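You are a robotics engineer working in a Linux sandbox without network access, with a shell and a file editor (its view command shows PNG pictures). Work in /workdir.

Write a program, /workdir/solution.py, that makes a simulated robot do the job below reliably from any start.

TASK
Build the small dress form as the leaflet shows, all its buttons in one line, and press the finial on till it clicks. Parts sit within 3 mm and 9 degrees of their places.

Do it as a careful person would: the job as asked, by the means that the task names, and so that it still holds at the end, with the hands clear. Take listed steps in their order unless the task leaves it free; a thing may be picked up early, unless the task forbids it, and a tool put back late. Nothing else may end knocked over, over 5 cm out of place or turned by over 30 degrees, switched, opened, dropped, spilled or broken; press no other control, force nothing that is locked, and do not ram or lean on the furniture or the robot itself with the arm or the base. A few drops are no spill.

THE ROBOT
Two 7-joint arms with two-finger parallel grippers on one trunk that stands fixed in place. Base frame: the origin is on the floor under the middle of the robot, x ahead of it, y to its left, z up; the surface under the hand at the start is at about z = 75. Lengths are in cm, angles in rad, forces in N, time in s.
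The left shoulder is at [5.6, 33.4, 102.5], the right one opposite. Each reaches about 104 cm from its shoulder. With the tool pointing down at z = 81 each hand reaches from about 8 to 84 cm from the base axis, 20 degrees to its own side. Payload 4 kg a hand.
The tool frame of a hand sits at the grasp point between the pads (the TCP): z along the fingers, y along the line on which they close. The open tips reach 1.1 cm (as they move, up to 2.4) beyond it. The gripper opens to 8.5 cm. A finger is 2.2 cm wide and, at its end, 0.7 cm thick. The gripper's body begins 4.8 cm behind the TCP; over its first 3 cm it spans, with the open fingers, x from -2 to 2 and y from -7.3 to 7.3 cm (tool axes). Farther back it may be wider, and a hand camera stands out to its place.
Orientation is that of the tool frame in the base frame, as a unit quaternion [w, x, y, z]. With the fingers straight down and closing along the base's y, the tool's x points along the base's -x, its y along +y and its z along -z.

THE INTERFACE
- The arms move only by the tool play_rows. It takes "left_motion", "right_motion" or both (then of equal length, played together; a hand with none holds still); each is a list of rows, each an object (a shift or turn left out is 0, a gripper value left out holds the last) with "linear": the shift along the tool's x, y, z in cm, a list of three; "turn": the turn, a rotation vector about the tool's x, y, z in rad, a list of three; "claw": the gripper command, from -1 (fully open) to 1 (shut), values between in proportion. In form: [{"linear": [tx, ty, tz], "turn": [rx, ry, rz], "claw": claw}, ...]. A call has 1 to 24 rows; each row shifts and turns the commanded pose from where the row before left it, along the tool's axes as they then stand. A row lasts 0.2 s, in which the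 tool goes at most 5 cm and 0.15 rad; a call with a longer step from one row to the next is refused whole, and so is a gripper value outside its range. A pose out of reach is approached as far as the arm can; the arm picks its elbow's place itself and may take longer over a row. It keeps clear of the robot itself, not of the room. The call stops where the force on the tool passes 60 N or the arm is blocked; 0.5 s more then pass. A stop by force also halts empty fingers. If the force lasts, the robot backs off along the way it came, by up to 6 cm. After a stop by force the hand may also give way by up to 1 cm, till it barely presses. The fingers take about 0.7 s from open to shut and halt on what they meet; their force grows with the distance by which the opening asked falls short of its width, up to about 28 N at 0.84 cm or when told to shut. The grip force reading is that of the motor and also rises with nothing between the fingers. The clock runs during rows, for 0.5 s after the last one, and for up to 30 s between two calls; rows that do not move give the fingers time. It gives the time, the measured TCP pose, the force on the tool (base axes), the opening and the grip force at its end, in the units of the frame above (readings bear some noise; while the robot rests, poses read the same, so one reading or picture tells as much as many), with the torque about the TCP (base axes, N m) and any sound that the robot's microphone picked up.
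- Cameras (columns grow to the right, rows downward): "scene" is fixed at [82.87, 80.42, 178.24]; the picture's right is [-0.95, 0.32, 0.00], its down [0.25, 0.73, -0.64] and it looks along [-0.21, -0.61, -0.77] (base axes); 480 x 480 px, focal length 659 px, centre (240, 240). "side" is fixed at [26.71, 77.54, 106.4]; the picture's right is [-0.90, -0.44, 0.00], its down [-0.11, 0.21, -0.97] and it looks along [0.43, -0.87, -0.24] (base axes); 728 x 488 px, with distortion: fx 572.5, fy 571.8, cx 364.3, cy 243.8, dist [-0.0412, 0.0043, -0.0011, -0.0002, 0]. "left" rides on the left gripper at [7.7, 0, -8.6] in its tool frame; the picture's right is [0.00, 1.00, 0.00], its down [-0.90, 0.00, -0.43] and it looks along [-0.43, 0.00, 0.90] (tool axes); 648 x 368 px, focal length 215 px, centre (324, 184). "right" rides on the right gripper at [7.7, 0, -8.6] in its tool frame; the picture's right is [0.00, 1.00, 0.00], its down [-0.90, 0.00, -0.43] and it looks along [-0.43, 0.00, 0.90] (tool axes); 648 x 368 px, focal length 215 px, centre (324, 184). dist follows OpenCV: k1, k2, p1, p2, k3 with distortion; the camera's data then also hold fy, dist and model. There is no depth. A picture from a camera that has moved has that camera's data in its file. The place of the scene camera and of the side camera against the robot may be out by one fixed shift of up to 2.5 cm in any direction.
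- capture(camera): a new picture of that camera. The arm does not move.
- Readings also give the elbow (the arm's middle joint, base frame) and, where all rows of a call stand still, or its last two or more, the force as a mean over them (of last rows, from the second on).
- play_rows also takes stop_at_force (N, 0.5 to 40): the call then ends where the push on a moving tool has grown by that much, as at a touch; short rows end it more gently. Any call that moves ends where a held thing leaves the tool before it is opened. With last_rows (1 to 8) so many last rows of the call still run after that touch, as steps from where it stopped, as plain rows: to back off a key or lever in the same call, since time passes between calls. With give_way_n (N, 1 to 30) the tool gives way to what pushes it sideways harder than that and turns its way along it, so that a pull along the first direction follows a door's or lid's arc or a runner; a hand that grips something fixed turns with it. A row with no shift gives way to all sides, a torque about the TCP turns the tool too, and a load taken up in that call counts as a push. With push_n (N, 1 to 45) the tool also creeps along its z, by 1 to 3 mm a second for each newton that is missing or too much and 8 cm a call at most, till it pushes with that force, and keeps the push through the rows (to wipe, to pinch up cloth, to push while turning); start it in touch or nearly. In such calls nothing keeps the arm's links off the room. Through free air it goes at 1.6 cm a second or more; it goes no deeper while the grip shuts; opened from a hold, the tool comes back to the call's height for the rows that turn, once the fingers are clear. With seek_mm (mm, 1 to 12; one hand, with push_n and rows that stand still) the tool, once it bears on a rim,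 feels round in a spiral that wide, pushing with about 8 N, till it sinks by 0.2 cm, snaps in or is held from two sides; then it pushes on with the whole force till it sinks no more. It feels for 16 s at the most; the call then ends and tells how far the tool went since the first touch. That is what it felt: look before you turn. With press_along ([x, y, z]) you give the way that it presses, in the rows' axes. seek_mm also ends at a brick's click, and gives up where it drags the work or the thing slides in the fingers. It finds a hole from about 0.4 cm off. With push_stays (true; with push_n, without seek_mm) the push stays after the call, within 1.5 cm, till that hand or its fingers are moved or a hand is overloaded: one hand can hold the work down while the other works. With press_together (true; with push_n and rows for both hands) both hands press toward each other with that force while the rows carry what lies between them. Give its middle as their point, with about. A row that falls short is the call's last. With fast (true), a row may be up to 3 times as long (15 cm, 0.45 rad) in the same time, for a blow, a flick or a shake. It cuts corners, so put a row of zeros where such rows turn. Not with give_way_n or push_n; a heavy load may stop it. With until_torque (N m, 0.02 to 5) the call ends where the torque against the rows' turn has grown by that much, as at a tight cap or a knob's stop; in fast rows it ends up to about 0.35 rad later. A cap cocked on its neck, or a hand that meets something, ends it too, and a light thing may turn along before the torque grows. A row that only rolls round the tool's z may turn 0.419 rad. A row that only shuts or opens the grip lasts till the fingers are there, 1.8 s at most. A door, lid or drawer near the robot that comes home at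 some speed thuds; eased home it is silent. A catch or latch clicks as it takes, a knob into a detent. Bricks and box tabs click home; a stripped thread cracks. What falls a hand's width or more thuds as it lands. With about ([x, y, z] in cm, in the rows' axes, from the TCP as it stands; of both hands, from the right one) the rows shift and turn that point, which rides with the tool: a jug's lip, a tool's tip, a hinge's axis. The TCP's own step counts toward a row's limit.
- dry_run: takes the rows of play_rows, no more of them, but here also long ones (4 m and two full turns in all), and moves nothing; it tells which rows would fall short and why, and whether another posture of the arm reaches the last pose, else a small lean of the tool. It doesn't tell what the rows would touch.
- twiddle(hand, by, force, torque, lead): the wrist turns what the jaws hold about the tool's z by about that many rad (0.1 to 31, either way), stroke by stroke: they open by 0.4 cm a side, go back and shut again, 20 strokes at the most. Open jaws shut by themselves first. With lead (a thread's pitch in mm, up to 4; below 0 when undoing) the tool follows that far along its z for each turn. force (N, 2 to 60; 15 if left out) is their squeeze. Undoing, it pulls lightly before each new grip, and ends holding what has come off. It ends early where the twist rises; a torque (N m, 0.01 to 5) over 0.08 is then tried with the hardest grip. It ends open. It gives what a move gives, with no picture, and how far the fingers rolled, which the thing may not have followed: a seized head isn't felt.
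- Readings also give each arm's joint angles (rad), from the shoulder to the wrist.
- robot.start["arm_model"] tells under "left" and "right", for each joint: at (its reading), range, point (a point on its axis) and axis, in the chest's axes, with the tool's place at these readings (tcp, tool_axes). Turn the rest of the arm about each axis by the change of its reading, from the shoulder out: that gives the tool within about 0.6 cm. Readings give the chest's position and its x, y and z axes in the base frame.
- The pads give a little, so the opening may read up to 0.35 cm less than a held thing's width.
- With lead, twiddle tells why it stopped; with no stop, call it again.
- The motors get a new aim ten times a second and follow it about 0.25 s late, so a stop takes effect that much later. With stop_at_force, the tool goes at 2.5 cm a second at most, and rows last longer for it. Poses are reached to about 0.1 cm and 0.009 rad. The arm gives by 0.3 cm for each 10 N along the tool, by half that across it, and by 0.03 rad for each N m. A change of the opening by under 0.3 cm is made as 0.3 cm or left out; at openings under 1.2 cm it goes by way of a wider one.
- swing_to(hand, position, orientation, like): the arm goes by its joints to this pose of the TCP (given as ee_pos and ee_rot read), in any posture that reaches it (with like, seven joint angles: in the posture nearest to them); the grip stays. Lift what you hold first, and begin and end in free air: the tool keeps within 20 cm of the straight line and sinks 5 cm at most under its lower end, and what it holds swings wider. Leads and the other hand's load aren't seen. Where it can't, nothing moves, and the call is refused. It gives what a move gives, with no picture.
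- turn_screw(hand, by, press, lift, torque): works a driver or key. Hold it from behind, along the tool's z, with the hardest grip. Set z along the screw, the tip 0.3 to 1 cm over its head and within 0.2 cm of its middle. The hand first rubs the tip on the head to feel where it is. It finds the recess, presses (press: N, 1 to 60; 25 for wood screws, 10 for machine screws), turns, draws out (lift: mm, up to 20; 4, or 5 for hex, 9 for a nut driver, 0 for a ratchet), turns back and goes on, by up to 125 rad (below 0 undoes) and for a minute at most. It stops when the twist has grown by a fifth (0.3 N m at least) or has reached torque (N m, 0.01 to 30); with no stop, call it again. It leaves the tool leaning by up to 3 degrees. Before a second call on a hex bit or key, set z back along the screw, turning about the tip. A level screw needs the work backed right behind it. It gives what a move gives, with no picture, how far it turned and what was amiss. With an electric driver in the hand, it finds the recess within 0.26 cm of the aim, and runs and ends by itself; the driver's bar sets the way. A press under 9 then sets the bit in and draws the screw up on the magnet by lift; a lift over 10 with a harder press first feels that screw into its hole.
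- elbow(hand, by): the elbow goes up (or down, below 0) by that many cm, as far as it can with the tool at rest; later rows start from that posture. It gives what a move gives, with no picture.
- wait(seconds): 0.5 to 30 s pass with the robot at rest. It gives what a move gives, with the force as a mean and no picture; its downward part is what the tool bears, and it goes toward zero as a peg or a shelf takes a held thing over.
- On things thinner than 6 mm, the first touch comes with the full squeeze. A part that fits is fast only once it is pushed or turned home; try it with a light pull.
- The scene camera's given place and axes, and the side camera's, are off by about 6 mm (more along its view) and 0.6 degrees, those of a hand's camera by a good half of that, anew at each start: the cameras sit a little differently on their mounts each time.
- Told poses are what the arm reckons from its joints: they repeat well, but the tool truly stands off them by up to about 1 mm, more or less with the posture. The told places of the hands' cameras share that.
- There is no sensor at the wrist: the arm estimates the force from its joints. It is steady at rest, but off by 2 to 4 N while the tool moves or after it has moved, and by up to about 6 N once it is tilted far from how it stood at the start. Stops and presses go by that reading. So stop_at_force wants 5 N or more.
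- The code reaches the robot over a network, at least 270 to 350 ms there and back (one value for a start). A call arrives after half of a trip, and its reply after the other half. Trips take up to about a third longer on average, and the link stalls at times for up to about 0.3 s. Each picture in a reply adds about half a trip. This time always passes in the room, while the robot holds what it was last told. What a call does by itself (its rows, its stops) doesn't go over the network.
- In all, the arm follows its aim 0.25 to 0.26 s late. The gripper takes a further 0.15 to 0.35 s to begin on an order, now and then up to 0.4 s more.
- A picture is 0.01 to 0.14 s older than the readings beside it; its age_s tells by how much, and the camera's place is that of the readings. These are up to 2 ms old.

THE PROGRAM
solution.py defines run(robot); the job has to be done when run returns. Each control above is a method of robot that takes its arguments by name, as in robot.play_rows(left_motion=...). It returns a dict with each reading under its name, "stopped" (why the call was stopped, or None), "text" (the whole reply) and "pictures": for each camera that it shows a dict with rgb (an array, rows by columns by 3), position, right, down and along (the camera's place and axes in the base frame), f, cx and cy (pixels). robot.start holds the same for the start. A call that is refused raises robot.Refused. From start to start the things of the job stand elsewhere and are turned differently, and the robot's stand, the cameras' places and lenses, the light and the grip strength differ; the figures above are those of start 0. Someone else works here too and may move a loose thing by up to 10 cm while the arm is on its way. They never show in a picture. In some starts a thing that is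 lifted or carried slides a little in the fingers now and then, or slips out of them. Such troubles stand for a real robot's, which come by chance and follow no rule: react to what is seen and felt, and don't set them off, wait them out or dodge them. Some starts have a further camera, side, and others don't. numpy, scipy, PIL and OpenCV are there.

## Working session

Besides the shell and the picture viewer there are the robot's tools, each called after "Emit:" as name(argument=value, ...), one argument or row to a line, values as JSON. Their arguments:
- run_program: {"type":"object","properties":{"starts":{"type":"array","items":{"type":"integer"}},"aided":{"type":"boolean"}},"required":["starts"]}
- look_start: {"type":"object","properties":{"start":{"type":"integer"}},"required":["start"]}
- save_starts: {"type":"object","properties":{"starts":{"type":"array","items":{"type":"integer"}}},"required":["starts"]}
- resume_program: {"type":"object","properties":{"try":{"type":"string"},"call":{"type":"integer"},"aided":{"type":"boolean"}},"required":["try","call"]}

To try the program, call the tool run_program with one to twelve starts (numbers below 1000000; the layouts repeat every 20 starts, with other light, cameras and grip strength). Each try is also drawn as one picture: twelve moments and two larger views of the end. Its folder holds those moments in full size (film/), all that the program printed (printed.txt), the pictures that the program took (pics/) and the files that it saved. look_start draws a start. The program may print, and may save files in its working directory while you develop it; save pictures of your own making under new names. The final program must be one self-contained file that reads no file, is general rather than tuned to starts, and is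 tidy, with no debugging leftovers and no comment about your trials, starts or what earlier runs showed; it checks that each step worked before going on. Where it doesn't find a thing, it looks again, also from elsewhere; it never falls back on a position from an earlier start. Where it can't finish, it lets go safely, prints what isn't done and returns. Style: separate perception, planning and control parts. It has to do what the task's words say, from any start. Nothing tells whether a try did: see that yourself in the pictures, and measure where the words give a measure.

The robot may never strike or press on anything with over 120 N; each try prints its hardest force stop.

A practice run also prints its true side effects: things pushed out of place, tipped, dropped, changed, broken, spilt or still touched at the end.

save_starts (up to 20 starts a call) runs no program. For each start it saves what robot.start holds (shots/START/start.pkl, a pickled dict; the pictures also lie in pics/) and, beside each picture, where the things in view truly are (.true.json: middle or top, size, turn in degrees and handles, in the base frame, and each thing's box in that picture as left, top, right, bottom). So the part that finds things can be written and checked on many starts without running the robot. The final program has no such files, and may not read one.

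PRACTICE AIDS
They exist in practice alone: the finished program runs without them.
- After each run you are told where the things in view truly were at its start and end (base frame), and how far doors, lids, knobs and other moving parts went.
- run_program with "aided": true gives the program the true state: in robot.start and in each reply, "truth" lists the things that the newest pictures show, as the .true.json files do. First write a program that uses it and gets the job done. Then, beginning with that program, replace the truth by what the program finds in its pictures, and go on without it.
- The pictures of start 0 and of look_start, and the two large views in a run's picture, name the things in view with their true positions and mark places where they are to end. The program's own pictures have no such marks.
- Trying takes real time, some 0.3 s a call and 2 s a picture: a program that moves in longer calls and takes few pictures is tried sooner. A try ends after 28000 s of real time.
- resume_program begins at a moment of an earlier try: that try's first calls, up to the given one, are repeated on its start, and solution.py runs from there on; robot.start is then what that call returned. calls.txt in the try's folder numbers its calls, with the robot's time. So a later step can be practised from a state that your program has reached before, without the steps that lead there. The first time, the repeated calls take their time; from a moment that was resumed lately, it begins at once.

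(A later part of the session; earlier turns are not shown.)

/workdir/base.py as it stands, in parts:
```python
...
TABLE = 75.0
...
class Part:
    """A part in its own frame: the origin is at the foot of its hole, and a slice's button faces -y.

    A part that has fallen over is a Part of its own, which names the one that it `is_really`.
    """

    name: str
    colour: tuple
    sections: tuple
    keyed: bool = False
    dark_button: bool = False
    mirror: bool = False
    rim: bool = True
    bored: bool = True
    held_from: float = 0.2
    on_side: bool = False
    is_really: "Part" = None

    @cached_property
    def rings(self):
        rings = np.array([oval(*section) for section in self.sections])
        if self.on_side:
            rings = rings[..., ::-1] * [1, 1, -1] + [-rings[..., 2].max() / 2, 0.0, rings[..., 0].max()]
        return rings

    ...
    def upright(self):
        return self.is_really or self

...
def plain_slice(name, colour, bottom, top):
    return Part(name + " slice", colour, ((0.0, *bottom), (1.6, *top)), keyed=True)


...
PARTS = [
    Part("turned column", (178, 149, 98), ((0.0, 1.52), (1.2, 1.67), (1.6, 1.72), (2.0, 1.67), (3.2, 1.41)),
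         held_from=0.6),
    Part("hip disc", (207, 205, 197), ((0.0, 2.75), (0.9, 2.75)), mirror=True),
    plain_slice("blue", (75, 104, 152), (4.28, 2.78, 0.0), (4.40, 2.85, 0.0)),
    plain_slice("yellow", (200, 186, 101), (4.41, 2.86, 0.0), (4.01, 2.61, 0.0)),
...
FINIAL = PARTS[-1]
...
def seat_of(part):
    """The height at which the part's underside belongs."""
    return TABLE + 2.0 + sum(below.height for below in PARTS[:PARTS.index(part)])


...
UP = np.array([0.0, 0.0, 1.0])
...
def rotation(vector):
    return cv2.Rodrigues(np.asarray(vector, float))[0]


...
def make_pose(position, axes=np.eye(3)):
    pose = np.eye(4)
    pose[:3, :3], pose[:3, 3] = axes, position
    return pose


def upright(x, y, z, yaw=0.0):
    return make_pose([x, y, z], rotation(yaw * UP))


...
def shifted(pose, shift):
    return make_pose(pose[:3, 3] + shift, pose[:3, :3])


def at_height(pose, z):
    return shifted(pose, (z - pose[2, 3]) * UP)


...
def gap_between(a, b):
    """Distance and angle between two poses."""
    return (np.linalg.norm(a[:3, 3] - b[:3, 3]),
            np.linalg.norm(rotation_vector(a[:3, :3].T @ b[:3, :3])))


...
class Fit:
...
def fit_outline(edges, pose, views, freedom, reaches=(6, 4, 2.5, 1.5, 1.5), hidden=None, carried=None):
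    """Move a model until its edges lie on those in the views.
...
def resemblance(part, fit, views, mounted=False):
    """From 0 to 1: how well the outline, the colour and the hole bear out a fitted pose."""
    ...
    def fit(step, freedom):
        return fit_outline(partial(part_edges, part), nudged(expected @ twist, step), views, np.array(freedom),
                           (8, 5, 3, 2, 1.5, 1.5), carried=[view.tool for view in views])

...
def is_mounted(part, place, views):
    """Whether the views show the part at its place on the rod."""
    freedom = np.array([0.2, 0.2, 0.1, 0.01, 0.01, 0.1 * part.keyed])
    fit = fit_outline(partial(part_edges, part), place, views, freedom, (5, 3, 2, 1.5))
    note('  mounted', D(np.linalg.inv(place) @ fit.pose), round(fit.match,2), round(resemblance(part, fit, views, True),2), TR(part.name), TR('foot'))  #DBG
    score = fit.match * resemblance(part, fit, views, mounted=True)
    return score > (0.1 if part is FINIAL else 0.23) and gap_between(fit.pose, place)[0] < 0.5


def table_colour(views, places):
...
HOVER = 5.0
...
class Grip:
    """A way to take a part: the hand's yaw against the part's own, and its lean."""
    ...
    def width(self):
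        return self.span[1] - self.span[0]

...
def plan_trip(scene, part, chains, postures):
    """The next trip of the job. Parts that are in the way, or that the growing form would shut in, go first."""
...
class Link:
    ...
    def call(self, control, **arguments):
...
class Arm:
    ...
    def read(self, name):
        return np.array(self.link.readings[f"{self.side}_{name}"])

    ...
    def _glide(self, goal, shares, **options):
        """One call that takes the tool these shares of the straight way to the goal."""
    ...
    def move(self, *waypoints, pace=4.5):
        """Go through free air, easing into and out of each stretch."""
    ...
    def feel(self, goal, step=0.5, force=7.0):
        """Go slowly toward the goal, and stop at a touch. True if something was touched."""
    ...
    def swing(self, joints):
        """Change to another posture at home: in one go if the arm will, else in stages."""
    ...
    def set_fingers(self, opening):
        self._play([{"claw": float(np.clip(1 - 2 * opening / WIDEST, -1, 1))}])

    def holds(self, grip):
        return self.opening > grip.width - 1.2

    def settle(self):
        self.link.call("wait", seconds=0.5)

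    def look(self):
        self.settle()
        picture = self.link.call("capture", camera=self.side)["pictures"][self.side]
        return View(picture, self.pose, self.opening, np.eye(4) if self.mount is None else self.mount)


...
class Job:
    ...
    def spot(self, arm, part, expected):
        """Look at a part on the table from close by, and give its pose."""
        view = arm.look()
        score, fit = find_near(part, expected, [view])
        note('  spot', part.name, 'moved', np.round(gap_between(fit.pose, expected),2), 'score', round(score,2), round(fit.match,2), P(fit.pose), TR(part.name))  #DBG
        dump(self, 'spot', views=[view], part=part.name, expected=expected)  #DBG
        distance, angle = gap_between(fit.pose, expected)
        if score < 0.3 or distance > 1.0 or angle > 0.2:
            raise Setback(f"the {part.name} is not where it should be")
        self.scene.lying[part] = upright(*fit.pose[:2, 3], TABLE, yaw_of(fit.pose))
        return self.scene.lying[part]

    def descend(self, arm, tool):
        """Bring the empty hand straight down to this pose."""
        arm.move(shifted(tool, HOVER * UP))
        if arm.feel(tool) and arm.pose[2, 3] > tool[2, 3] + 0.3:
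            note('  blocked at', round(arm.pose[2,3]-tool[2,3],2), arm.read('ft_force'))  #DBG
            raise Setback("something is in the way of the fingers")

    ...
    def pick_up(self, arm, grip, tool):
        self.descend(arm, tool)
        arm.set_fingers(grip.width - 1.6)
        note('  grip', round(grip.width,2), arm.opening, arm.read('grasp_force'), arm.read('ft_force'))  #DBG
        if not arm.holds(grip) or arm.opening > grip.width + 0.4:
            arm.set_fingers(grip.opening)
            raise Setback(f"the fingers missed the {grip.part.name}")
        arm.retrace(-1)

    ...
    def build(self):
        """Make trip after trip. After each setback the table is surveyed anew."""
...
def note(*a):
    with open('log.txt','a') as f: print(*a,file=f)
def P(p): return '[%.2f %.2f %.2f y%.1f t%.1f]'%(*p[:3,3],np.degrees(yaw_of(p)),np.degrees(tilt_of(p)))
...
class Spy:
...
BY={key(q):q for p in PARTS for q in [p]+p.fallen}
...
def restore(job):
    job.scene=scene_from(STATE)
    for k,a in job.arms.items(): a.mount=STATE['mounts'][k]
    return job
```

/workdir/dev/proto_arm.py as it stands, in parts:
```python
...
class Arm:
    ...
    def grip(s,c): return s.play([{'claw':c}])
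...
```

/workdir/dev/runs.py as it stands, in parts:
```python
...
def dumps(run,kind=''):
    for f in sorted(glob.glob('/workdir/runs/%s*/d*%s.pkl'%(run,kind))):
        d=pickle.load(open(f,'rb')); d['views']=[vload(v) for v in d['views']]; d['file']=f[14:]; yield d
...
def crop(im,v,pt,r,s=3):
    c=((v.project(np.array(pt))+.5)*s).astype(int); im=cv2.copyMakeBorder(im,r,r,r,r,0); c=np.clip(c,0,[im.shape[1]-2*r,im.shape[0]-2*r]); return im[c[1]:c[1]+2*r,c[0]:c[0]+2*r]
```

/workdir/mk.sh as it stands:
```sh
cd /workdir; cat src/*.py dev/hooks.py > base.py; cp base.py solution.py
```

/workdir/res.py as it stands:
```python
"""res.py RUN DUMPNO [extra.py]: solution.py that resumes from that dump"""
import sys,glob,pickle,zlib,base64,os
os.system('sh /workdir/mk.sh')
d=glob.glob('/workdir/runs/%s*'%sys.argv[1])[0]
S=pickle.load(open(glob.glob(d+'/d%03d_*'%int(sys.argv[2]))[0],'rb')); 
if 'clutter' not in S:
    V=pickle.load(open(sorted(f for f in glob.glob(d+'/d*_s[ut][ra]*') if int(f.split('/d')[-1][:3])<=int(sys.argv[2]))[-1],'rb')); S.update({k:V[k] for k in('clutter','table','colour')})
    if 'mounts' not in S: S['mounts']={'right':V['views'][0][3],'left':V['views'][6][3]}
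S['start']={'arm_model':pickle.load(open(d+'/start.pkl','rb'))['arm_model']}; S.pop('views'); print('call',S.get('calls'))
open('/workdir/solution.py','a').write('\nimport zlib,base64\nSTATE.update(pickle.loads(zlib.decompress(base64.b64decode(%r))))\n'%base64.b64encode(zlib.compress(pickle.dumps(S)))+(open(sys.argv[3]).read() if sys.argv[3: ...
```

```bash
cd /workdir && for d in runs/013* runs/017* runs/021*; do echo -n "${d##*/}: "; awk '/ red slice (mount|shift)/{on=1; printf "| %s L%s y%s: ",$8,$11,$13; next} / call [0-9]+ d /{on=0} on&&/^  grip/{printf "g%s F%s ",$3,$4} on&&/^  down/{printf "d%s ",$NF} on&&/^    at/{printf "a%s ",$NF} on&&/^  held/{printf "held(%s %s %s %s %s %s) ",$2,$3,$4,$6,$7,$8} on&&/left the tool/{printf "SLIP "}' $d/log.txt; echo; done | cut -c1-260; grep -h "left the tool" runs/0[12]*/log.txt | grep "  ! " | cut -c1-70; grep "^X" runs/018*/log.txt | cut -c1-150
```

```text
013_start1: 
013_start2: 
013_start4: 
013_start6: 
017_start10: 
017_start3: 
017_start5: 
017_start7: 
017_start8: 
017_start9: 
021_start11: | shift L0.0 y0.0: | shift L0.0 y0.0: g4.47 F33.5 d4.45 | mount L1.03 y3.14: g4.4 F32.4 held(<0.07 -0.16 -0.25 1.5 0.6 0.0>) a4.4 a4.4 a4.4 
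021_start12: | shift L0.0 y0.0: g4.49 F38.6 d4.32 | mount L1.03 y3.14: g4.56 F38.3 held(<-0.00 -0.13 -0.18 6.4 0.0 -0.4>) a4.39 a4.39 a4.39 
021_start13: | shift L0.0 y3.14: g4.43 F38.7 SLIP | shift L0.0 y3.14: g4.43 F38.6 SLIP | shift L0.0 y3.14: g4.43 F38.6 SLIP | shift L0.0 y3.14: g4.4 F39.3 SLIP | shift L0.0 y3.14: | shift L0.0 y3.14: g4.48 F38.6 SLIP 
021_start14: | mount L1.03 y0.0: g4.48 F22.1 held(<-0.11 0.00 -0.12 0.0 -0.6 0.8>) a4.48 a4.48 a4.48 
021_start15: | mount L1.03 y3.14: g4.44 F28.0 held(<0.06 -0.02 -0.08 4.4 4.6 -0.3>) a4.35 a4.35 a4.32 
    ! 781.0 {} stopped in row 5 (right hand): the held thing left the 
    ! 851.2 {} stopped in row 3 (right hand): the held thing left the 
    ! 1533.9 {} stopped in row 14 (left hand): the held thing left the
    ! 1081.9 {} stopped in row 11 (left hand): the held thing left the
    ! 1407.6 {} stopped in row 6 (right hand): the held thing left the
    ! 1615.7 {} stopped in row 4 (left hand): the held thing left the 
    ! 2672.2 {'heard': 'thud'} stopped in row 7 (right hand): the held
    ! 295.0 {} stopped in row 5 (right hand): the held thing left the 
    ! 1589.2 {} stopped in row 5 (left hand): the held thing left the 
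    ! 1770.9 {} stopped in row 5 (left hand): the held thing left the 
    ! 2058.1 {} stopped in row 5 (left hand): the held thing left the 
    ! 2345.9 {} stopped in row 5 (left hand): the held thing left the 
    ! 2792.8 {} stopped in row 5 (left hand): the held thing left the 
    ! 555.9 {} stopped in row 5 (right hand): the held thing left the 
X 0 1.6 0 z-0.09 f1 4.47 F39 4.44 4.44 4.44 4.44 4.44 4.44 4.44 -0.1 4
X -0.2 1.6 0 z0.12 f2 4.44 F39 4.44 4.44 4.44 4.44 4.44 4.44 4.44 -0.25 4
X 0 0.6 0 ['z-0.02', 'f0', 4.52, 'F18', 4.52, 4.52, 4.52, 4.52, 4.52] the left arm fell short: stopped in row 4 (left hand): the held thing left the t
X -0.2 0.6 0 ['z-0.02', 'f0', 4.52, 'F18', 4.52, 4.52, 4.52, 4.52, 4.52] the red slice is not where it should be
X 0 1.6 0.3 ['z-0.02', 'f0', 4.52, 'F18', 4.52, 4.52, 4.52, 4.52, 4.52] the red slice is not where it should be
X -0.2 1.6 0.3 ['z-0.02', 'f0', 4.52, 'F18', 4.52, 4.52, 4.52, 4.52, 4.52] the red slice is not where it should be
X -0.35 1.6 0 ['z-0.02', 'f0', 4.52, 'F18', 4.52, 4.52, 4.52, 4.52, 4.52] the red slice is not where it should be
X 0 1.6 0 ['z-0.02', 'f0', 4.52, 'F18', 4.52, 4.52, 4.52, 4.52, 4.52] the red slice is not where it should be
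X -0.2 1.6 0 ['z-0.02', 'f0', 4.52, 'F18', 4.52, 4.52, 4.52, 4.52, 4.52] the red slice is not where it should be
X 0 0.6 0 ['z-0.02', 'f0', 4.52, 'F18', 4.52, 4.52, 4.52, 4.52, 4.52] the red slice is not where it should be
```

```bash
cd /workdir && for d in runs/013* runs/017*; do echo -n "${d##*/}: "; awk '/^[0-9.]+ call .* red slice/{on=1; printf "| %s: ",substr($0,index($0,"slice")+6,34); next} /^[0-9.]+ call/{on=0} on&&/^  grip/{printf "g%s F%s ",$3,$4} on&&/^  down/{printf "d%s ",$NF} on&&/^    at/{a=$NF} on&&/^  mounted/{printf "a%s ",a} on&&/left the tool/&&/!/{printf "SLIP "}' $d/log.txt; echo; done | cut -c1-330; for d in runs/013* runs/017* runs/021*; do awk -v d=${d##*/} '/^[0-9.]+ call/{l=$0} /^  grip/{g=$0} /left the tool/&&/!/{print d, substr(l,1,70), substr(g,1,24), $2, $6,$7}' $d/log.txt; done | cut -c1-150
```

```text
013_start1: | Grip left lean 0.0 yaw 3.14 to [50: g4.45 F43.1 d4.41 | Grip right lean 1.03 yaw 3.14 to [: g4.41 F42.7 a4.37 
013_start2: | Grip left lean 0.0 yaw 0.0 to [61.: g4.43 F28.9 d4.28 | Grip left lean 1.03 yaw 3.14 to [5: g4.47 F29.1 a4.33 
013_start4: | Grip right lean 1.03 yaw 3.14 to [: g4.44 F29.3 a4.37 
013_start6: | Grip left lean 0.0 yaw 0.0 to [56.: g4.45 F29.2 d4.21 | Grip left lean 1.03 yaw 3.14 to [7: g4.49 F29.4 a4.33 
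017_start10: | Grip left lean 0.0 yaw 3.14 to [50: g4.41 F39.0 SLIP | Grip right lean 1.03 yaw 3.14 to [: g4.47 F39.1 a4.41 
017_start3: | Grip left lean 0.0 yaw 0.0 to [53.: g4.35 F44.7 d4.35 | Grip right lean 1.03 yaw 3.14 to [: g4.52 F44.6 a4.45 
017_start5: | Grip left lean 1.03 yaw 0.0 to [66: g4.47 F41.4 a4.47 
017_start7: | Grip left lean 0.0 yaw 3.14 to [53: g4.48 F35.7 d4.4 | Grip right lean 1.03 yaw 3.14 to [: g4.4 F36.4 a4.37 
017_start8: | Grip left lean 0.0 yaw 3.14 to [56: g4.4 F43.8 d4.15 | Grip left lean 1.03 yaw 0.0 to [68: g4.5 F44.0 a4.31 
017_start9: | Grip left lean 0.0 yaw 0.0 to [49.: g4.5 F28.8 SLIP | Grip left lean 0.0 yaw 0.0 to [49.: g4.53 F28.5 d4.31 | Grip right lean 1.03 yaw 3.14 to [: g4.4 F29.0 a4.31 
013_start2 759.2 call 360 d 27 yellow slice Grip right lean 0.0 yaw 0.0 to [49.00   grip 5.72 5.52 28.1 [0 781.0 row 5
013_start6 829.5 call 368 d 22 yellow slice Grip right lean 0.0 yaw 2.36 to [58.0   grip 7.42 6.94 29.6 [- 851.2 row 3
017_start10 1503.7 call 692 d 73 red slice Grip left lean 0.0 yaw 3.14 to [50.50 -   grip 4.8 4.41 39.0 [-2 1533.9 row 14
017_start9 1059.1 call 481 d 60 red slice Grip left lean 0.0 yaw 0.0 to [49.00 21   grip 4.8 4.5 28.8 [ 0. 1081.9 row 11
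017_start9 1384.4 call 635 d 74 shoulder slice Grip right lean 1.03 yaw 3.14 to [   grip 3.82 3.69 28.9 [- 1407.6 row 6
021_start13 263.0 call 123 d 10 hip disc mount right lean 1.03 yaw 3.14 to [64.14    grip 5.5 5.37 38.4 [-0 295.0 row 5
021_start13 1564.7 call 677 d 70 red slice shift left lean 0.0 yaw 3.14 to [46.00    grip 4.8 4.43 38.7 [-0 1589.2 row 5
021_start13 1745.9 call 763 d 74 red slice shift left lean 0.0 yaw 3.14 to [46.00    grip 4.8 4.43 38.6 [ 0 1770.9 row 5
021_start13 2033.7 call 895 d 78 red slice shift left lean 0.0 yaw 3.14 to [46.00    grip 4.8 4.43 38.6 [-0 2058.1 row 5
021_start13 2321.4 call 1027 d 82 red slice shift left lean 0.0 yaw 3.14 to [49.00   grip 4.8 4.4 39.3 [-0. 2345.9 row 5
021_start13 2768.3 call 1238 d 90 red slice shift left lean 0.0 yaw 3.14 to [46.00   grip 4.8 4.48 38.6 [ 0 2792.8 row 5
021_start15 530.6 call 235 d 25 green slice mount right lean 1.03 yaw 3.14 to [57.   grip 5.24 4.96 27.9 [- 555.9 row 5
```

```bash
cd /workdir && cat > dev/x_red2.py <<'E'

def run(robot):
    robot = Spy(robot); job = restore(Job(robot)); part = BY['red slice']; sc = job.scene
    chains = {s: a.chain for s, a in job.arms.items()}; postures = {s: a.read("joint angles") for s, a in job.arms.items()}
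    trip = plan_trip(sc, part, chains, postures); arm = job.arms[trip.side]; g = trip.grip
    note(trip.side, g.lean, g.yaw, [P(w) for w in trip.carry], P(g.tool(trip.source)))
    arm.swing(trip.posture); arm.set_fingers(g.opening); arm.move(*trip.inward)
    def true():
        arm.look(); t=TRUE['red slice']; return t
    for dz, squeeze, lean, slow in VAR:
        out=[]
        try:
            t=true(); yaw=np.radians(t['yaw']); pose=upright(*t['centre'][:2],TABLE,yaw)@make_pose([0,0.2,0]); sc.lying[part]=pose
            g = Grip(part, trip.grip.yaw, lean)
            arm.move(shifted(g.tool(pose), HOVER*UP))
            tool = shifted(g.tool(job.spot(arm, part, pose)), dz*UP)
            job.descend(arm, tool); out=['z%.2f'%(arm.pose-tool)[2,3], 'f%.0f'%arm.read('ft_force')[2]]
            arm.set_fingers(g.width - squeeze); out += [arm.opening, 'F%.0f'%arm.read('grasp_force')]
            def rec(tag):
                t=true(); out.append('%s %.2f dz%.1f t%s'%(tag,arm.opening,t['centre'][2]-75.8-(arm.pose-tool)[2,3],t['tilt']))
            arm.move(shifted(tool, 1.5*UP)); rec('up')
            job.link.call('wait', seconds=3); rec('w')
            up=shifted(tool, 1.5*UP)
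            for a in (1.6,0,1.6,0):
                arm.move(make_pose(up[:3,3], rotation(a*UP)@up[:3,:3]), pace=4.5) if not slow else [arm.feel(make_pose(up[:3,3], rotation(a*UP)@up[:3,:3]))]
                rec('rot')
            for k in range(2):
                arm.move(shifted(up, [0,-3,0])); arm.move(up); rec('tr')
            arm.feel(tool, step=0.2); arm.set_fingers(g.opening); arm.move(shifted(tool, HOVER*UP))
            note('X', dz, squeeze, lean, slow, *out)
        except Setback as e:
            note('X', dz, squeeze, lean, slow, *out, str(e)[22:70]); arm.set_fingers(g.opening); arm.move(shifted(arm.pose, HOVER*UP))
VAR=[(0,1.6,0,0),(-0.2,1.6,0,0),(0,1.6,0,1),(0,1.6,0.3,0),(-0.2,1.6,0.3,0),(0,1.6,0.6,0),(-0.2,1.6,0.6,0),(0,0.7,0,0),(0,1.6,0,0)]
E
python res.py 021_start13 70 dev/x_red2.py
```

```text
call 677
```

Emit:
resume_program(
  try="021_start13",
  call=677,
  aided=true,
)

```text
start 13: the program ran to its end; ended at 1832 s after 159 calls; force stops 2, the hardest at 60 N; side effects: none; picture: runs/022_start13/film.png
truly, at the start (base frame, cm): dress form foot middle [64.1, -3.3, 87.2], turned 167.0 degrees; turned column middle [48.6, -39.0, 76.6], turned -40.0 degrees; hip disc middle [51.7, -3.6, 75.4], turned -120.0 degrees; blue slice middle [57.7, 30.0, 75.8], turned 144.0 degrees; yellow slice middle [40.8, -27.7, 75.8], turned 148.0 degrees; green slice middle [44.2, 6.5, 75.8], turned -91.0 degrees; pink slice middle [70.2, 28.1, 75.8], turned -18.0 degrees; purple slice middle [48.1, -13.9, 75.8], turned -110.0 degrees; orange slice middle [61.0, 14.7, 75.8], turned 68.0 degrees; teal slice middle [57.4, -19.5, 75.8], turned -98.0 degrees; red slice middle [45.2, 24.0, 75.8], turned -108.0 degrees;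 cream shoulder slice middle [70.6, 15.1, 76.0], turned 75.0 degrees; neck piece middle [67.7, -14.9, 75.7], turned -179.0 degrees; neck ring middle [67.1, -40.1, 75.4], turned -83.0 degrees; top finial middle [72.0, -37.4, 76.3], turned -131.0 degrees; book middle [72.3, -25.7, 78.9], turned -96.0 degrees
truly, at the end (base frame, cm): dress form foot middle [64.1, -3.2, 87.2], turned 166.0 degrees; turned column middle [64.1, -3.3, 78.6], turned -40.0 degrees; hip disc middle [64.2, -3.2, 80.6], turned -117.0 degrees; blue slice middle [64.1, -3.2, 81.9], turned -14.0 degrees; yellow slice middle [64.1, -3.3, 83.5], turned -15.0 degrees; green slice middle [64.1, -3.2, 85.1], turned -14.0 degrees; pink slice middle [64.1, -3.2, 86.7], turned -14.0 degrees; purple slice middle [64.0, -3.5, 88.3], turned -15.0 degrees; orange slice middle [63.9, -3.8, 89.9], turned -14.0 degrees; teal slice middle [64.0, -3.8, 91.5], turned -14.0 degrees; red slice middle [40.8, 22.6, 75.8], turned -44.0 degrees; cream shoulder slice middle [70.6, 15.1, 76.0], turned 75.0 degrees; neck piece middle [52.0, -18.0, 75.7], turned -122.0 degrees; neck ring middle [67.1, -40.1, 75.4], turned -83.0 degrees; top finial middle [72.0, -37.4, 76.3], turned -131.0 degrees
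```

```bash
cd /workdir && grep -E "^X|^left|^right" runs/022*/log.txt | cut -c1-330
```

```text
left 0.0 3.141592653589793 ['[45.95 22.31 82.37 y90.0 t180.0]'] [45.03 24.00 77.31 y-45.0 t180.0]
X 0 1.6 0 0 z-0.05 f1 4.43 F39 up 3.73 dz-1.3 t5 w 3.73 dz-1.3 t5 t: stopped in row 5 (left hand): the force on th
X -0.2 1.6 0 0 z-0.08 f0 4.56 F39 up 3.83 dz-1.2 t4 w 3.83 dz-1.2 t4 t: stopped in row 8 (left hand): the held thing 
X 0 1.6 0 1 z-0.01 f-0 4.43 F38 t: stopped in row 3 (left hand): the held thing 
X 0 1.6 0.3 0 z0.01 f1 4.4 F39 t: stopped in row 3 (left hand): the force on th
X -0.2 1.6 0.3 0 z-0.01 f0 4.56 F39 up 3.83 dz-1.3 t4 w 3.83 dz-1.3 t4 t: stopped in row 10 (left hand): the held thing
X 0 1.6 0.6 0 z0.01 f0 4.43 F38 t: stopped in row 3 (left hand): the held thing 
X -0.2 1.6 0.6 0 z-0.07 f1 4.56 F38 up 3.89 dz-1.2 t6 w 3.89 dz-1.2 t6 t: out of reach
X 0 0.7 0 0 z-0.04 f-0 4.48 F20 up 4.35 dz-0.2 t5 w 4.35 dz-0.2 t5 rot 4.35 dz-0.2 t5 rot 4.35 dz-0.2 t5 rot 4.35 dz-0.2 t5 rot 4.35 dz-0.3 t5 tr 4.35 dz-0.2 t5 tr 4.35 dz-0.2 t5
X 0 1.6 0 0 z0.01 f-0 4.43 F38 up 3.81 dz-1.2 t4 w 3.81 dz-1.2 t5 t: stopped in row 3 (left hand): the held thing 
```

```bash
cd /workdir && python - <<'E'
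s=open('dev/x_red2.py').read()
s=s.replace("out += [arm.opening, 'F%.0f'%arm.read('grasp_force')]","arm.settle(); out += [arm.opening, 'F%.0f'%arm.read('grasp_force'), 'f%.0f'%arm.read('ft_force')[2], 'z%.2f'%(arm.pose-tool)[2,3]]")
i=s.index("            arm.move(shifted(tool, 1.5*UP)); rec('up')"); j=s.index("            arm.feel(tool, step=0.2)")
s=s[:i]+'''            up=shifted(tool, 1.5*UP); arm.move(shifted(tool, 0.9*UP)); rec('up')
            if arm.opening > 4.15:
                arm.move(up); rec('up')
            if arm.opening > 4.15:
                arm.move(make_pose(up[:3,3], rotation(0.5*UP)@up[:3,:3])); arm.move(up); rec('rot')
            tool = shifted(tool, max(-dz,0)*UP)
'''+s[j:]
s=s[:s.index('VAR=')]+"VAR=[(-0.4,1.6,0,0),(-0.6,1.6,0,0),(-0.8,1.6,0,0),(-0.3,0.7,0,0),(-0.3,0.9,0,0),(-0.3,1.1,0,0),(-0.3,0.5,0,0),(0,0.9,0,0),(0,1.6,1.03,0),(-0.3,1.6,1.03,0),(-0.6,1.6,1.03,0),(-0.3,0.7,1.03,0),(-0.3,0.9,1.03,0),(0,0.7,1.03,0)]\n"
s=s.replace("job.descend(arm, tool);","job.descend(arm, shifted(tool,-dz*UP)); arm._glide(tool,[.3,.6,1,1]);")
open('dev/x_red2.py','w').write(s)
E
python res.py 021_start13 70 dev/x_red2.py
```

```text
call 677
```

Emit:
resume_program(
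  try="021_start13",
  call=677,
  aided=true,
)

```text
start 13: the program ran to its end; ended at 2031 s after 308 calls; force stops 0; side effects: none; picture: runs/023_start13/film.png
truly, at the start (base frame, cm): dress form foot middle [64.1, -3.3, 87.2], turned 167.0 degrees; turned column middle [48.6, -39.0, 76.6], turned -40.0 degrees; hip disc middle [51.7, -3.6, 75.4], turned -120.0 degrees; blue slice middle [57.7, 30.0, 75.8], turned 144.0 degrees; yellow slice middle [40.8, -27.7, 75.8], turned 148.0 degrees; green slice middle [44.2, 6.5, 75.8], turned -91.0 degrees; pink slice middle [70.2, 28.1, 75.8], turned -18.0 degrees; purple slice middle [48.1, -13.9, 75.8], turned -110.0 degrees; orange slice middle [61.0, 14.7, 75.8], turned 68.0 degrees; teal slice middle [57.4, -19.5, 75.8], turned -98.0 degrees; red slice middle [45.2, 24.0, 75.8], turned -108.0 degrees; cream shoulder slice middle [70.6, 15.1, 76.0], turned 75.0 degrees; neck piece middle [67.7, -14.9, 75.7], turned -179.0 degrees; neck ring middle [67.1, -40.1, 75.4], turned -83.0 degrees; top finial middle [72.0, -37.4, 76.3], turned -131.0 degrees; book middle [72.3, -25.7, 78.9], turned -96.0 degrees
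truly, at the end (base frame, cm): dress form foot middle [64.1, -3.2, 87.2], turned 166.0 degrees; turned column middle [64.1, -3.3, 78.6], turned -40.0 degrees; hip disc middle [64.2, -3.2, 80.6], turned -117.0 degrees; blue slice middle [64.1, -3.2, 81.9], turned -14.0 degrees; yellow slice middle [64.1, -3.3, 83.5], turned -15.0 degrees; green slice middle [64.1, -3.2, 85.1], turned -14.0 degrees; pink slice middle [64.1, -3.2, 86.7], turned -14.0 degrees; purple slice middle [64.0, -3.5, 88.3], turned -15.0 degrees; orange slice middle [63.9, -3.8, 89.9], turned -14.0 degrees; teal slice middle [64.0, -3.8, 91.5], turned -14.0 degrees; red slice middle [40.7, 24.2, 75.8], turned -110.0 degrees; cream shoulder slice middle [70.6, 15.1, 76.0], turned 75.0 degrees; neck piece middle [52.0, -18.0, 75.7], turned -122.0 degrees; neck ring middle [67.1, -40.1, 75.4], turned -83.0 degrees; top finial middle [72.0, -37.4, 76.3], turned -131.0 degrees
```

```bash
cd /workdir && grep -E "^X" runs/023*/log.txt | cut -c1-230
```

```text
X -0.4 1.6 0 0 z0.03 f-0 4.59 F39 f5 z0.24 up 4.35 dz-0.5 t4 up 3.97 dz-1.3 t4
X -0.6 1.6 0 0 z0.03 f0 4.56 F39 f8 z0.46 up 4.51 dz-0.5 t2 up 4.08 dz-1.3 t3
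X -0.8 1.6 0 0 z0.14 f4 4.59 F39 f15 z0.58 up 4.59 dz-0.6 t0 up 4.24 dz-1.2 t4 rot 3.92 dz-1.8 t0
X -0.3 0.7 0 0 z-0.02 f0 4.56 F22 f5 z0.20 up 4.48 dz-0.3 t5 up 4.48 dz-0.3 t5 rot 4.48 dz-0.3 t5
X -0.3 0.9 0 0 z0.03 f-1 4.56 F37 f4 z0.22 up 4.21 dz-0.8 t3 up 4.21 dz-0.8 t5 rot 4.21 dz-0.8 t5
X -0.3 1.1 0 0 z0.04 f1 4.56 F38 f6 z0.22 up 4.35 dz-0.5 t5 up 4.16 dz-0.8 t6 rot 4.16 dz-0.8 t6
X -0.3 0.5 0 0 z0.02 f0 4.56 F18 f3 z0.14 up 4.48 dz-0.4 t5 up 4.48 dz-0.3 t5 rot 4.48 dz-0.3 t5
X 0 0.9 0 0 z-0.06 f-1 4.48 F29 f2 z0.09 up 4.32 dz-0.3 t6 up 4.32 dz-0.3 t6 rot 4.32 dz-0.3 t6
X 0 1.6 1.03 0 z-0.02 f1 4.48 F39 f4 z0.16 up 4.24 dz-0.5 t8 up 4.24 dz-0.4 t8 rot 4.24 dz-0.5 t8
X -0.3 1.6 1.03 0 z-0.05 f0 4.64 F39 f4 z0.15 up 4.43 dz-0.4 t7 up 4.40 dz-0.5 t8 t: stopped in row 8 (left hand): the held thing 
X -0.6 1.6 1.03 0 z0.18 f5 4.64 F38 f10 z0.37 up 4.56 dz-0.6 t3 up 4.29 dz-1.0 t8 rot 4.29 dz-1.0 t8
X -0.3 0.7 1.03 0 z0.01 f-1 4.59 F22 f4 z0.19 up 4.48 dz-0.4 t6 up 4.48 dz-0.3 t6 rot 4.48 dz-0.4 t6
X -0.3 0.9 1.03 0 z-0.06 f1 4.59 F37 f5 z0.19 up 4.40 dz-0.4 t7 t: stopped in row 3 (left hand): the held thing 
X 0 0.7 1.03 0 z0.01 f2 4.48 F20 f4 z0.14 up 4.35 dz-0.3 t7 up 4.35 dz-0.3 t6 rot 4.35 dz-0.3 t6
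```

```bash
cd /workdir; for p in teal green yellow shoulder; do echo $p; for d in runs/013* runs/017* runs/021*; do echo -n "${d##*_start}:"; awk -v p="$p slice" '/^[0-9.]+ call/{on=index($0,p)>0; if(on) printf " |"; next} on&&/^  grip/{printf " %s",$3} on&&/^  down/{printf ">%s",$NF} on&&/^    at/{a=$NF} on&&/^  mounted/{printf ">>%s",a} on&&/left the tool/&&/!/{printf " SLIP"}' $d/log.txt; echo -n "   "; done; echo; done
```

```text
teal
1: | 5.77 | 6.04>6.04 | 5.34>>5.15   2: | 5.27>5.04 | 5.21>>5.0   4: | 5.31>5.08 | 5.29>>5.08   6: | 5.23>4.95 | 5.15>>5.03   10: | | | 5.39>5.37 | 5.25>>5.16   3: | | 5.44>5.2 | 5.3>>5.13   5: | 5.2>5.12 | 5.28>>5.2   7: | 5.24>5.04 | 5.35>5.07 | 5.32>>5.07   8: | 5.12>4.99 | 5.21>>4.99   9: | 5.36>5.08 | 5.36>>5.08   11: | 5.33>5.15 | 5.35>>5.2   12: | 5.4>4.84>7.72 | 5.24>>5.12   13: | | 5.29>4.83 | 5.32>>5.05   14: | 5.4>>5.32   15: | 5.29>5.12 | 5.24>>5.0   
green
1: | 4.99>4.99 | 4.99>>4.99   2: | 4.96>4.96 | 4.96>>4.96   4: | 4.92>4.92 | 4.97>>4.97   6: | 4.99>>4.99   10: | 4.99>>4.96   3: | 4.96>4.93 | 5.0>>5.0   5: | 4.99>4.99 | 4.99>>4.99   7: | 5.01>>5.01   8: | 4.96>4.96 | 4.96>>4.96   9: | 4.96>4.96 | 4.96>>4.96   11: | 4.95>4.95 | 4.95>>4.95   12: | 4.97>4.97 | 5.04>>5.04   13: | 4.97>4.97 | 4.97>>4.75   14: | 4.96>4.96 | 5.0>>5.0   15: | 4.96 SLIP | 5.0>>4.49   
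yellow
1: | 5.5>5.5 | 5.54>>5.54   2: | 5.52 SLIP | 5.52>5.52 | 5.52>>5.52   4: | 5.47>5.47 | 5.52>>5.52   6: | | | 6.94 SLIP | 5.69>5.66 | 5.54>>5.54   10: | 5.51>5.51 | 5.57>>5.51   3: | 5.51>>5.51   5: | 5.51>>5.51   7: | 5.52>5.43 | 5.52>5.15 | | 5.52>>5.52   8: | 5.52>>5.52   9: | 5.55>>5.55   11: | 5.53>>5.53   12: | 5.49>5.49 | 5.53>>5.53   13: | 5.51>5.51 | 5.51>>5.51   14: | 5.52>5.52 | 5.56>5.56 | 5.56>>5.56   15: | 5.47>5.47 | 5.53>>5.53   
shoulder
1: | 3.67>3.67 | 3.67>>3.67   2: | 3.63>3.63 | 3.63>>3.63   4: | 3.68>3.63 | 3.68>>3.68   6: | 3.63>3.63 | 3.63>>3.63   10: | 3.68>3.68 | 3.68>3.68 | 3.68>>3.68   3: | 3.64>3.64 | 3.67>>3.64   5: | | 3.64>3.64 | 3.69>>3.69   7: | 3.64>>3.56   8: | 3.63>3.63 | 3.69>3.69 | 3.69>>3.69   9: | 3.63>3.63 | 3.69>3.69 | 3.69 SLIP>>>>>>>>>>   11: | 3.65>3.65 | 3.67>>3.67   12: | 3.68>3.68 | 3.68>>3.68   13:   14: | 3.68>3.68 | 3.68>>3.68   15: | 3.67>3.67 | 3.67>>3.67   
```

```bash
cd /workdir && cat > /tmp/v.py <<'E'
from dev.runs import *
ims=[]
for d in dumps('021_start12','spot'):
    if d['part']=='neck ring':
        v=d['views'][0]; ims.append(crop(up(v.rgb[...,::-1],5),v,d['expected'][:3,3],130,5))
cv2.imwrite('v.png',np.hstack(ims))
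E
cp /tmp/v.py dev/tmp.py; python -m dev.tmp; grep -h "spot neck ring\|spot hip disc" runs/01[37]*/log.txt runs/021*/log.txt | awk '{for(i=1;i<=NF;i++) if($i=="score") printf "%s:%s/%s ",$2,$(i+1),$(i+2)}'; echo; grep -h "  spot" runs/01[37]*/log.txt runs/021*/log.txt | awk '{for(i=1;i<=NF;i++) if($i=="score" && $(i+1)<0.5) print}' | grep -v "neck ring" | cut -c1-140
```

```text
hip:0.93/1.0 neck:0.74/0.91 neck:0.8/1.0 neck:0.6/1.0 hip:1.0/1.0 neck:0.75/1.0 hip:0.99/1.0 hip:0.99/1.0 hip:0.99/1.0 neck:0.78/1.0 neck:0.89/1.0 neck:0.75/1.0 hip:0.98/1.0 neck:0.57/1.0 hip:0.99/1.0 neck:0.51/1.0 hip:0.99/1.0 neck:0.83/1.0 hip:0.99/1.0 neck:0.83/1.0 hip:0.98/0.99 neck:0.96/1.0 hip:0.97/1.0 neck:0.51/1.0 hip:0.98/0.98 hip:0.91/1.0 neck:0.94/1.0 hip:1.0/1.0 neck:0.12/0.99 neck:0.1/1.0 neck:0.2/1.0 neck:0.46/1.0 neck:0.51/0.99 neck:0.79/1.0 hip:0.97/0.99 hip:0.99/1.0 hip:1.0/1.0 neck:0.53/1.0 hip:0.97/1.0 neck:0.88/1.0 
  spot blue slice moved [0.84 0.01] score 0.0 0.15 [60.43 33.97 74.98 y-44.0 t0.0] T[67.8, 32.0, 75.8] y-45.0 h1.6
  spot orange slice moved [0.06 0.  ] score 0.37 1.0 [71.91 20.46 75.03 y-100.2 t0.0] T[71.3, 20.6, 75.8] y-100.0 h1.6
  spot orange slice moved [0.09 0.01] score 0.46 1.0 [56.49 13.59 75.00 y6.0 t0.0] T[56.5, 13.0, 75.8] y6.0 h1.6
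  spot turned column moved [0.06 0.  ] score 0.35 0.95 [80.73 0.97 75.00 y77.6 t0.0] T[80.6, 1.1, 76.6] y-80.0 h3.2
  spot turned column moved [0.14 0.  ] score 0.4 0.95 [62.61 2.90 75.00 y77.6 t0.0] T[62.5, 3.0, 76.6] y-79.0 h3.2
  spot turned column moved [0.25 0.  ] score 0.38 0.91 [62.41 3.05 75.01 y77.6 t0.0] T[62.5, 3.0, 76.6] y-79.0 h3.2
  spot turned column moved [0.06 0.  ] score 0.38 0.9 [57.98 19.56 75.00 y77.6 t0.0] T[58.1, 19.5, 76.6] y-76.0 h3.2
  spot teal slice moved [0.3  0.09] score 0.03 0.16 [50.35 4.41 74.99 y-88.5 t0.0] T[52.7, 0.3, 75.8] y-84.0 h1.6
  spot teal slice moved [0.04 0.02] score 0.49 0.79 [52.91 2.37 75.00 y-82.9 t0.0] T[52.3, 2.4, 75.8] y-84.0 h1.6
  spot teal slice moved [0.35 0.09] score 0.4 0.79 [50.65 -7.82 75.00 y-18.1 t0.0] T[50.4, -8.3, 75.8] y-18.0 h1.6
  spot neck piece moved [0.3 0. ] score 0.19 0.27 [63.70 -13.51 75.00 y-62.1 t0.0] T[64.3, -13.4, 75.7] y-128.0 h1.4
  spot pink slice moved [0.53 0.06] score 0.0 0.06 [65.25 38.55 75.01 y30.5 t0.0] T[57.8, 36.9, 75.8] y31.0 h1.6
  spot turned column moved [0.05 0.  ] score 0.49 0.81 [62.61 -32.83 75.01 y89.9 t0.0] T[62.6, -32.9, 76.6] y-23.0 h3.2
  spot finial moved [0.04 0.  ] score 0.48 0.92 [72.95 -26.47 75.00 y61.2 t0.0] T[72.9, -26.5, 76.3] y164.0 h2.7
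  spot red slice moved [1.13 0.11] score 0.0 0.07 [43.15 30.72 75.01 y71.8 t0.0] T[46.2, 25.4, 75.8] y79.0 t0
  spot orange slice moved [0.05 0.02] score 0.47 0.77 [72.30 13.72 75.03 y93.2 t0.0] T[72.9, 13.8, 75.8] y95.0 t0
  spot yellow slice moved [0.03 0.  ] score 0.49 0.77 [40.84 -27.63 75.03 y148.7 t0.0] T[40.8, -27.7, 75.8] y148.0 t0
  spot orange slice moved [0.16 0.02] score 0.44 0.99 [60.44 15.00 75.00 y67.5 t0.0] T[61.0, 14.7, 75.8] y68.0 t0
  spot red slice moved [0.95 0.12] score 0.0 0.14 [49.11 22.50 74.95 y-96.1 t0.0] T[45.0, 20.1, 75.8] y-88.0 t0
  spot turned column moved [0.07 0.  ] score 0.44 0.78 [71.57 -30.86 75.01 y-1.5 t0.0] T[71.5, -31.0, 76.6] y-160.0 t0
  spot turned column moved [0.14 0.  ] score 0.15 0.73 [55.12 7.57 75.00 y-1.5 t0.0] T[55.1, 7.4, 76.6] y-160.0 t0
  spot yellow slice moved [0.12 0.01] score 0.47 0.83 [62.57 -28.39 75.05 y86.9 t0.0] T[62.5, -28.5, 75.8] y87.0 t0
  spot orange slice moved [0.13 0.07] score 0.45 0.59 [68.43 14.26 75.01 y17.2 t0.0] T[68.5, 13.7, 75.8] y19.0 t0
  spot orange slice moved [0.06 0.  ] score 0.44 0.68 [46.04 -1.55 75.01 y0.3 t0.0] T[45.9, -2.1, 75.8] y2.0 t0
```

View /workdir/v.png

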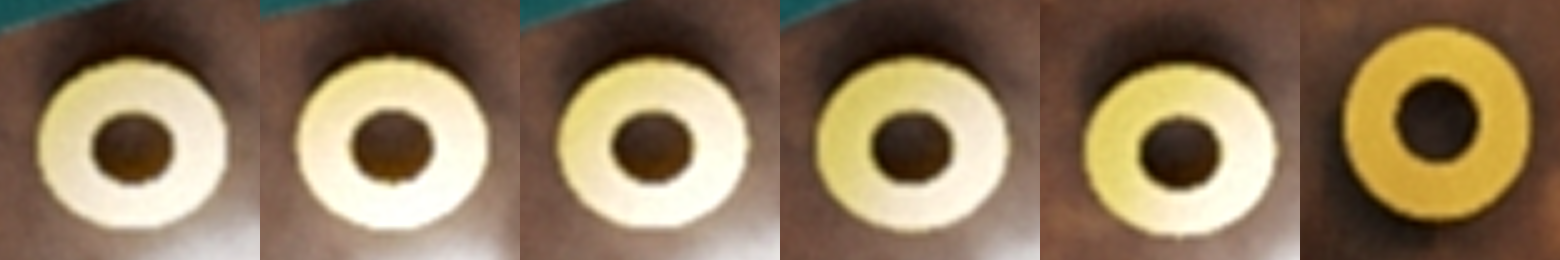

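```bash
cd /workdir && cat > dev/evalmounted.py <<'E'
from dev.runs import *
from collections import defaultdict
R=defaultdict(lambda:([],[]))
def sc(part,stand,V):
    place=at_height(stand,seat_of(part)); fit=fit_outline(partial(part_edges,part),place,V,np.array([0.2,0.2,0.1,0.01,0.01,0.1*part.keyed]),(5,3,2,1.5))
    ok=gap_between(fit.pose,place)[0]<.5
    return fit.match*ok,fit.match*resemblance(part,fit,V,True)*ok
for run in ('013','017','021'):
    for d in dumps(run,'mounted'):
        p=BY[d['part']]; k=PARTS.index(p)
        R[p.name][0].append(sc(p,d['stand'],d['views']))
        if k<13: R[PARTS[k+1].name][1].append(sc(PARTS[k+1],d['stand'],d['views']))
    for d in dumps(run,'rod'):
        k=d['built']
        if k: R[PARTS[k-1].name+' (rod)'][0].append(sc(PARTS[k-1],d['stand'],d['views']))
        if k<14: R[PARTS[k].name+' (rod)'][1].append(sc(PARTS[k],d['stand'],d['views']))
    for d in dumps(run,'press'): R['press'][0].append(sc(FINIAL,d['stand'],d['views']))
for n,(a,b) in sorted(R.items()):
    a,b=np.array(a+[]).reshape(-1,2),np.array(b).reshape(-1,2)
    print('%-22s'%n,'present low match',np.sort(a[:,0])[:3],'score',np.sort(a[:,1])[:3],'| absent high match',np.sort(b[:,0])[-2:],'score',np.sort(b[:,1])[-2:])
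E
sh mk.sh; timeout 550 python -m dev.evalmounted
```

```text
blue slice             present low match [0.82 0.87 0.88] score [0.64 0.67 0.68] | absent high match [0.44 0.47] score [0.02 0.02]
blue slice (rod)       present low match [0.79 0.82 0.84] score [0.57 0.59 0.6 ] | absent high match [0.21 0.34] score [0.   0.01]
finial                 present low match [0.64 0.7  0.77] score [0.38 0.41 0.54] | absent high match [0.31 0.34] score [0.05 0.05]
finial (rod)           present low match [] score [] | absent high match [0.73 0.83] score [0.42 0.56]
green slice            present low match [0.79 0.82 0.84] score [0.58 0.58 0.58] | absent high match [0.62 0.65] score [0.08 0.09]
green slice (rod)      present low match [0.75] score [0.51] | absent high match [0.47] score [0.02]
hip disc               present low match [0.86 0.87 0.89] score [0.7  0.7  0.74] | absent high match [0.28 0.33] score [0.05 0.06]
hip disc (rod)         present low match [0.91 0.92] score [0.79 0.8 ] | absent high match [0.21] score [0.02]
neck piece             present low match [0.73 0.73 0.73] score [0.48 0.52 0.52] | absent high match [0.42 0.43] score [0.16 0.17]
neck piece (rod)       present low match [0.34 0.73 0.76] score [0.03 0.52 0.56] | absent high match [0.29] score [0.08]
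neck ring              present low match [0.82 0.84 0.88] score [0.34 0.42 0.44] | absent high match [0.39 0.45] score [0.02 0.02]
neck ring (rod)        present low match [0.45 0.5  0.88] score [0.11 0.14 0.59] | absent high match [0.26 0.93] score [0.01 0.55]
orange slice           present low match [0.78 0.79 0.81] score [0.49 0.57 0.59] | absent high match [0.47 0.51] score [0. 0.]
orange slice (rod)     present low match [0.78 0.8  0.8 ] score [0.51 0.52 0.52] | absent high match [] score []
pink slice             present low match [0.72 0.78 0.84] score [0.49 0.55 0.58] | absent high match [0.49 0.54] score [0.01 0.01]
pink slice (rod)       present low match [] score [] | absent high match [0.45] score [0.01]
press                  present low match [0.64 0.65 0.67] score [0.2  0.22 0.22] | absent high match [] score []
purple slice           present low match [0.79 0.81 0.84] score [0.56 0.62 0.64] | absent high match [0.46 0.47] score [0.08 0.09]
red slice              present low match [0.63 0.72 0.74] score [0.35 0.38 0.4 ] | absent high match [0.47 0.47] score [0. 0.]
red slice (rod)        present low match [0.72 0.73 0.74] score [0.46 0.47 0.48] | absent high match [0.35 0.37] score [0. 0.]
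shoulder slice         present low match [0.83 0.86 0.91] score [0.65 0.73 0.78] | absent high match [0.7  0.75] score [0.18 0.23]
shoulder slice (rod)   present low match [0.89] score [0.75] | absent high match [0.43 0.44] score [0.07 0.08]
teal slice             present low match [0.7  0.72 0.74] score [0.29 0.37 0.39] | absent high match [0.59 0.6 ] score [0. 0.]
teal slice (rod)       present low match [0.77 0.77 0.77] score [0.36 0.39 0.39] | absent high match [0.44 0.45] score [0. 0.]
turned column          present low match [0.77 0.77 0.78] score [0.32 0.36 0.38] | absent high match [] score []
turned column (rod)    present low match [0.8] score [0.44] | absent high match [0.34 0.78] score [0.05 0.42]
yellow slice           present low match [0.77 0.79 0.82] score [0.45 0.46 0.46] | absent high match [0.69 0.7 ] score [0. 0.]
yellow slice (rod)     present low match [0.76] score [0.4] | absent high match [0.51 0.51] score [0. 0.]
```

```bash
cd /workdir && python - <<'E'
from dev.sub import *
sub('10_shapes','''    held_from: float = 0.2
''','''    held_from: float = 0.2
    squeeze: float = 1.6
''')
sub('10_shapes','''    A part that has fallen over is a Part of its own, which names the one that it `is_really`.
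''','''    The pads take it from the height `held_from` up, and are told to close by `squeeze` beyond its width.
    A part that has fallen over is a Part of its own, which names the one that it `is_really`.
''')
sub('10_shapes','''    return Part(name + " slice", colour, ((0.0, *bottom), (1.6, *top)), keyed=True)
''','''    """A slice that narrows steeply toward its top is held low and gently, or it is squeezed out of the pads."""
    part = Part(name + " slice", colour, ((0.0, *bottom), (1.6, *top)), keyed=True)
    return replace(part, held_from=0.05, squeeze=0.75) if bottom[1] - top[1] > 0.3 else part
''')
sub('50_arm','''        return self.opening > grip.width - 1.2''','''        return grip.width - 0.78 * grip.part.squeeze < self.opening < grip.opening - 0.4''')
sub('60_job','''arm.set_fingers(grip.width - 1.6)''','''arm.set_fingers(grip.width - grip.part.squeeze)''')
sub('60_job','''        if score < 0.3 or distance > 1.0''','''        if (score < 0.3 and fit.match < 0.6) or distance > 1.0''')
sub('33_find','''    score = fit.match * resemblance(part, fit, views, mounted=True)
    return score > (0.1 if part is FINIAL else 0.23) and gap_between(fit.pose, place)[0] < 0.5
''','''    score = fit.match * resemblance(part, fit, views, mounted=True)
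    seen = score > (0.1 if part is FINIAL else 0.23) or (part.mirror and fit.match > 0.7)
    return seen and gap_between(fit.pose, place)[0] < 0.5
''')
E
cat > dev/x_empty.py <<'E'

def run(robot):
    robot = Spy(robot); job = restore(Job(robot))
    for arm in job.arms.values():
        o=[]
        for w in (4.8,5.7,5.24):
            arm.set_fingers(w+1.8); arm.set_fingers(w-.75); o+=[round(w-.75,2),arm.opening]
        note('empty',o)
    job.build()
E
grep -E "^[0-9.]+ call" runs/021_start13/log.txt | cut -c1-100 | sed -n '8,22p'; grep -B1 -A8 "teal slice shift" runs/021_start12/log.txt | cut -c1-160
```

```text
711.4 call 313 d 28 yellow slice mount right lean 1.03 yaw 3.14 to [64.19 -3.20 82.70 y-14.1 t0.0]
781.5 call 344 d 32 green slice shift right lean 0.0 yaw 0.0 to [44.50 6.00 75.00 y-14.1 t0.0]
829.2 call 365 d 35 green slice mount right lean 1.03 yaw 3.14 to [64.19 -3.19 84.30 y-14.1 t0.0]
905.6 call 398 d 39 pink slice shift left lean 0.25 yaw 3.14 to [56.50 6.00 75.00 y-14.1 t0.0]
952.3 call 417 d 42 pink slice mount right lean 1.03 yaw 3.14 to [64.27 -3.21 85.90 y-14.1 t0.0]
1026.0 call 448 d 46 purple slice shift right lean 0.0 yaw 4.71 to [53.50 -9.00 75.00 y-14.1 t0.0]
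1077.4 call 467 d 49 purple slice mount right lean 1.03 yaw 3.14 to [64.21 -3.22 87.50 y-14.1 t0.0]
1147.2 call 497 d 53 orange slice shift left lean 0.0 yaw 3.14 to [61.00 13.50 75.00 y-14.1 t0.0]
1191.2 call 516 d 56 orange slice mount right lean 1.03 yaw 3.14 to [64.25 -3.22 89.10 y-14.1 t0.0]
1260.2 call 547 d 60 teal slice nudge right lean 0.0 yaw 2.88 to [60.04 -14.90 75.03 y-97.8 t0.0]
1450.2 call 628 d 63 teal slice shift right lean 0.0 yaw 3.14 to [53.50 -10.50 75.00 y-14.1 t0.0]
1495.4 call 647 d 66 teal slice mount right lean 1.03 yaw 3.14 to [64.20 -3.19 90.70 y-14.1 t0.0]
1564.7 call 677 d 70 red slice shift left lean 0.0 yaw 3.14 to [46.00 22.50 75.00 y-14.1 t0.0]
1745.9 call 763 d 74 red slice shift left lean 0.0 yaw 3.14 to [46.00 22.50 75.00 y-14.1 t0.0]
2033.7 call 895 d 78 red slice shift left lean 0.0 yaw 3.14 to [46.00 22.50 75.00 y-14.1 t0.0]
  mounted <-0.02 -0.00 0.03 | -0.0 -0.1 0.4> 0.9 0.83 T[66.5, -7.7, 89.9] y-71.0 t0 T[67.1, -7.5, 87.2] y-71.0 t0
996.1 call 427 d 53 teal slice shift right lean 0.25 yaw 2.88 to [59.50 -39.00 75.00 y-71.2 t0.0]
  spot teal slice moved [0.15 0.  ] score 0.88 0.92 [59.39 -32.76 74.96 y96.1 t0.0] T[59.9, -32.7, 75.8] y96.0 t0
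  grip 5.88 5.4 39.1 [-2.2 -0.8  4.9]
    ! 1030.0 {} stopped in row 9 (right hand): touch's line, as far along as t
    ! 1031.6 {} stopped in row 4 (right hand): touch's line, as far along as t
  down [0.02 0.01 1.36] [ 0.8 -0.1  1.5] 4.84
  spot teal slice moved [0.4  0.24] score 0.84 0.91 [59.28 -39.33 74.99 y-85.1 t0.0] T[58.6, -39.2, 75.8] y-85.0 t0
  down [ 0.05  0.08 -0.17] [ 1.3  0.1 -0.2] 7.72
SETBACK 1065.0 the teal slice is not where it should be
```

```bash
cd /workdir && python res.py 021_start13 32 dev/x_empty.py
```

```text
call 344
```

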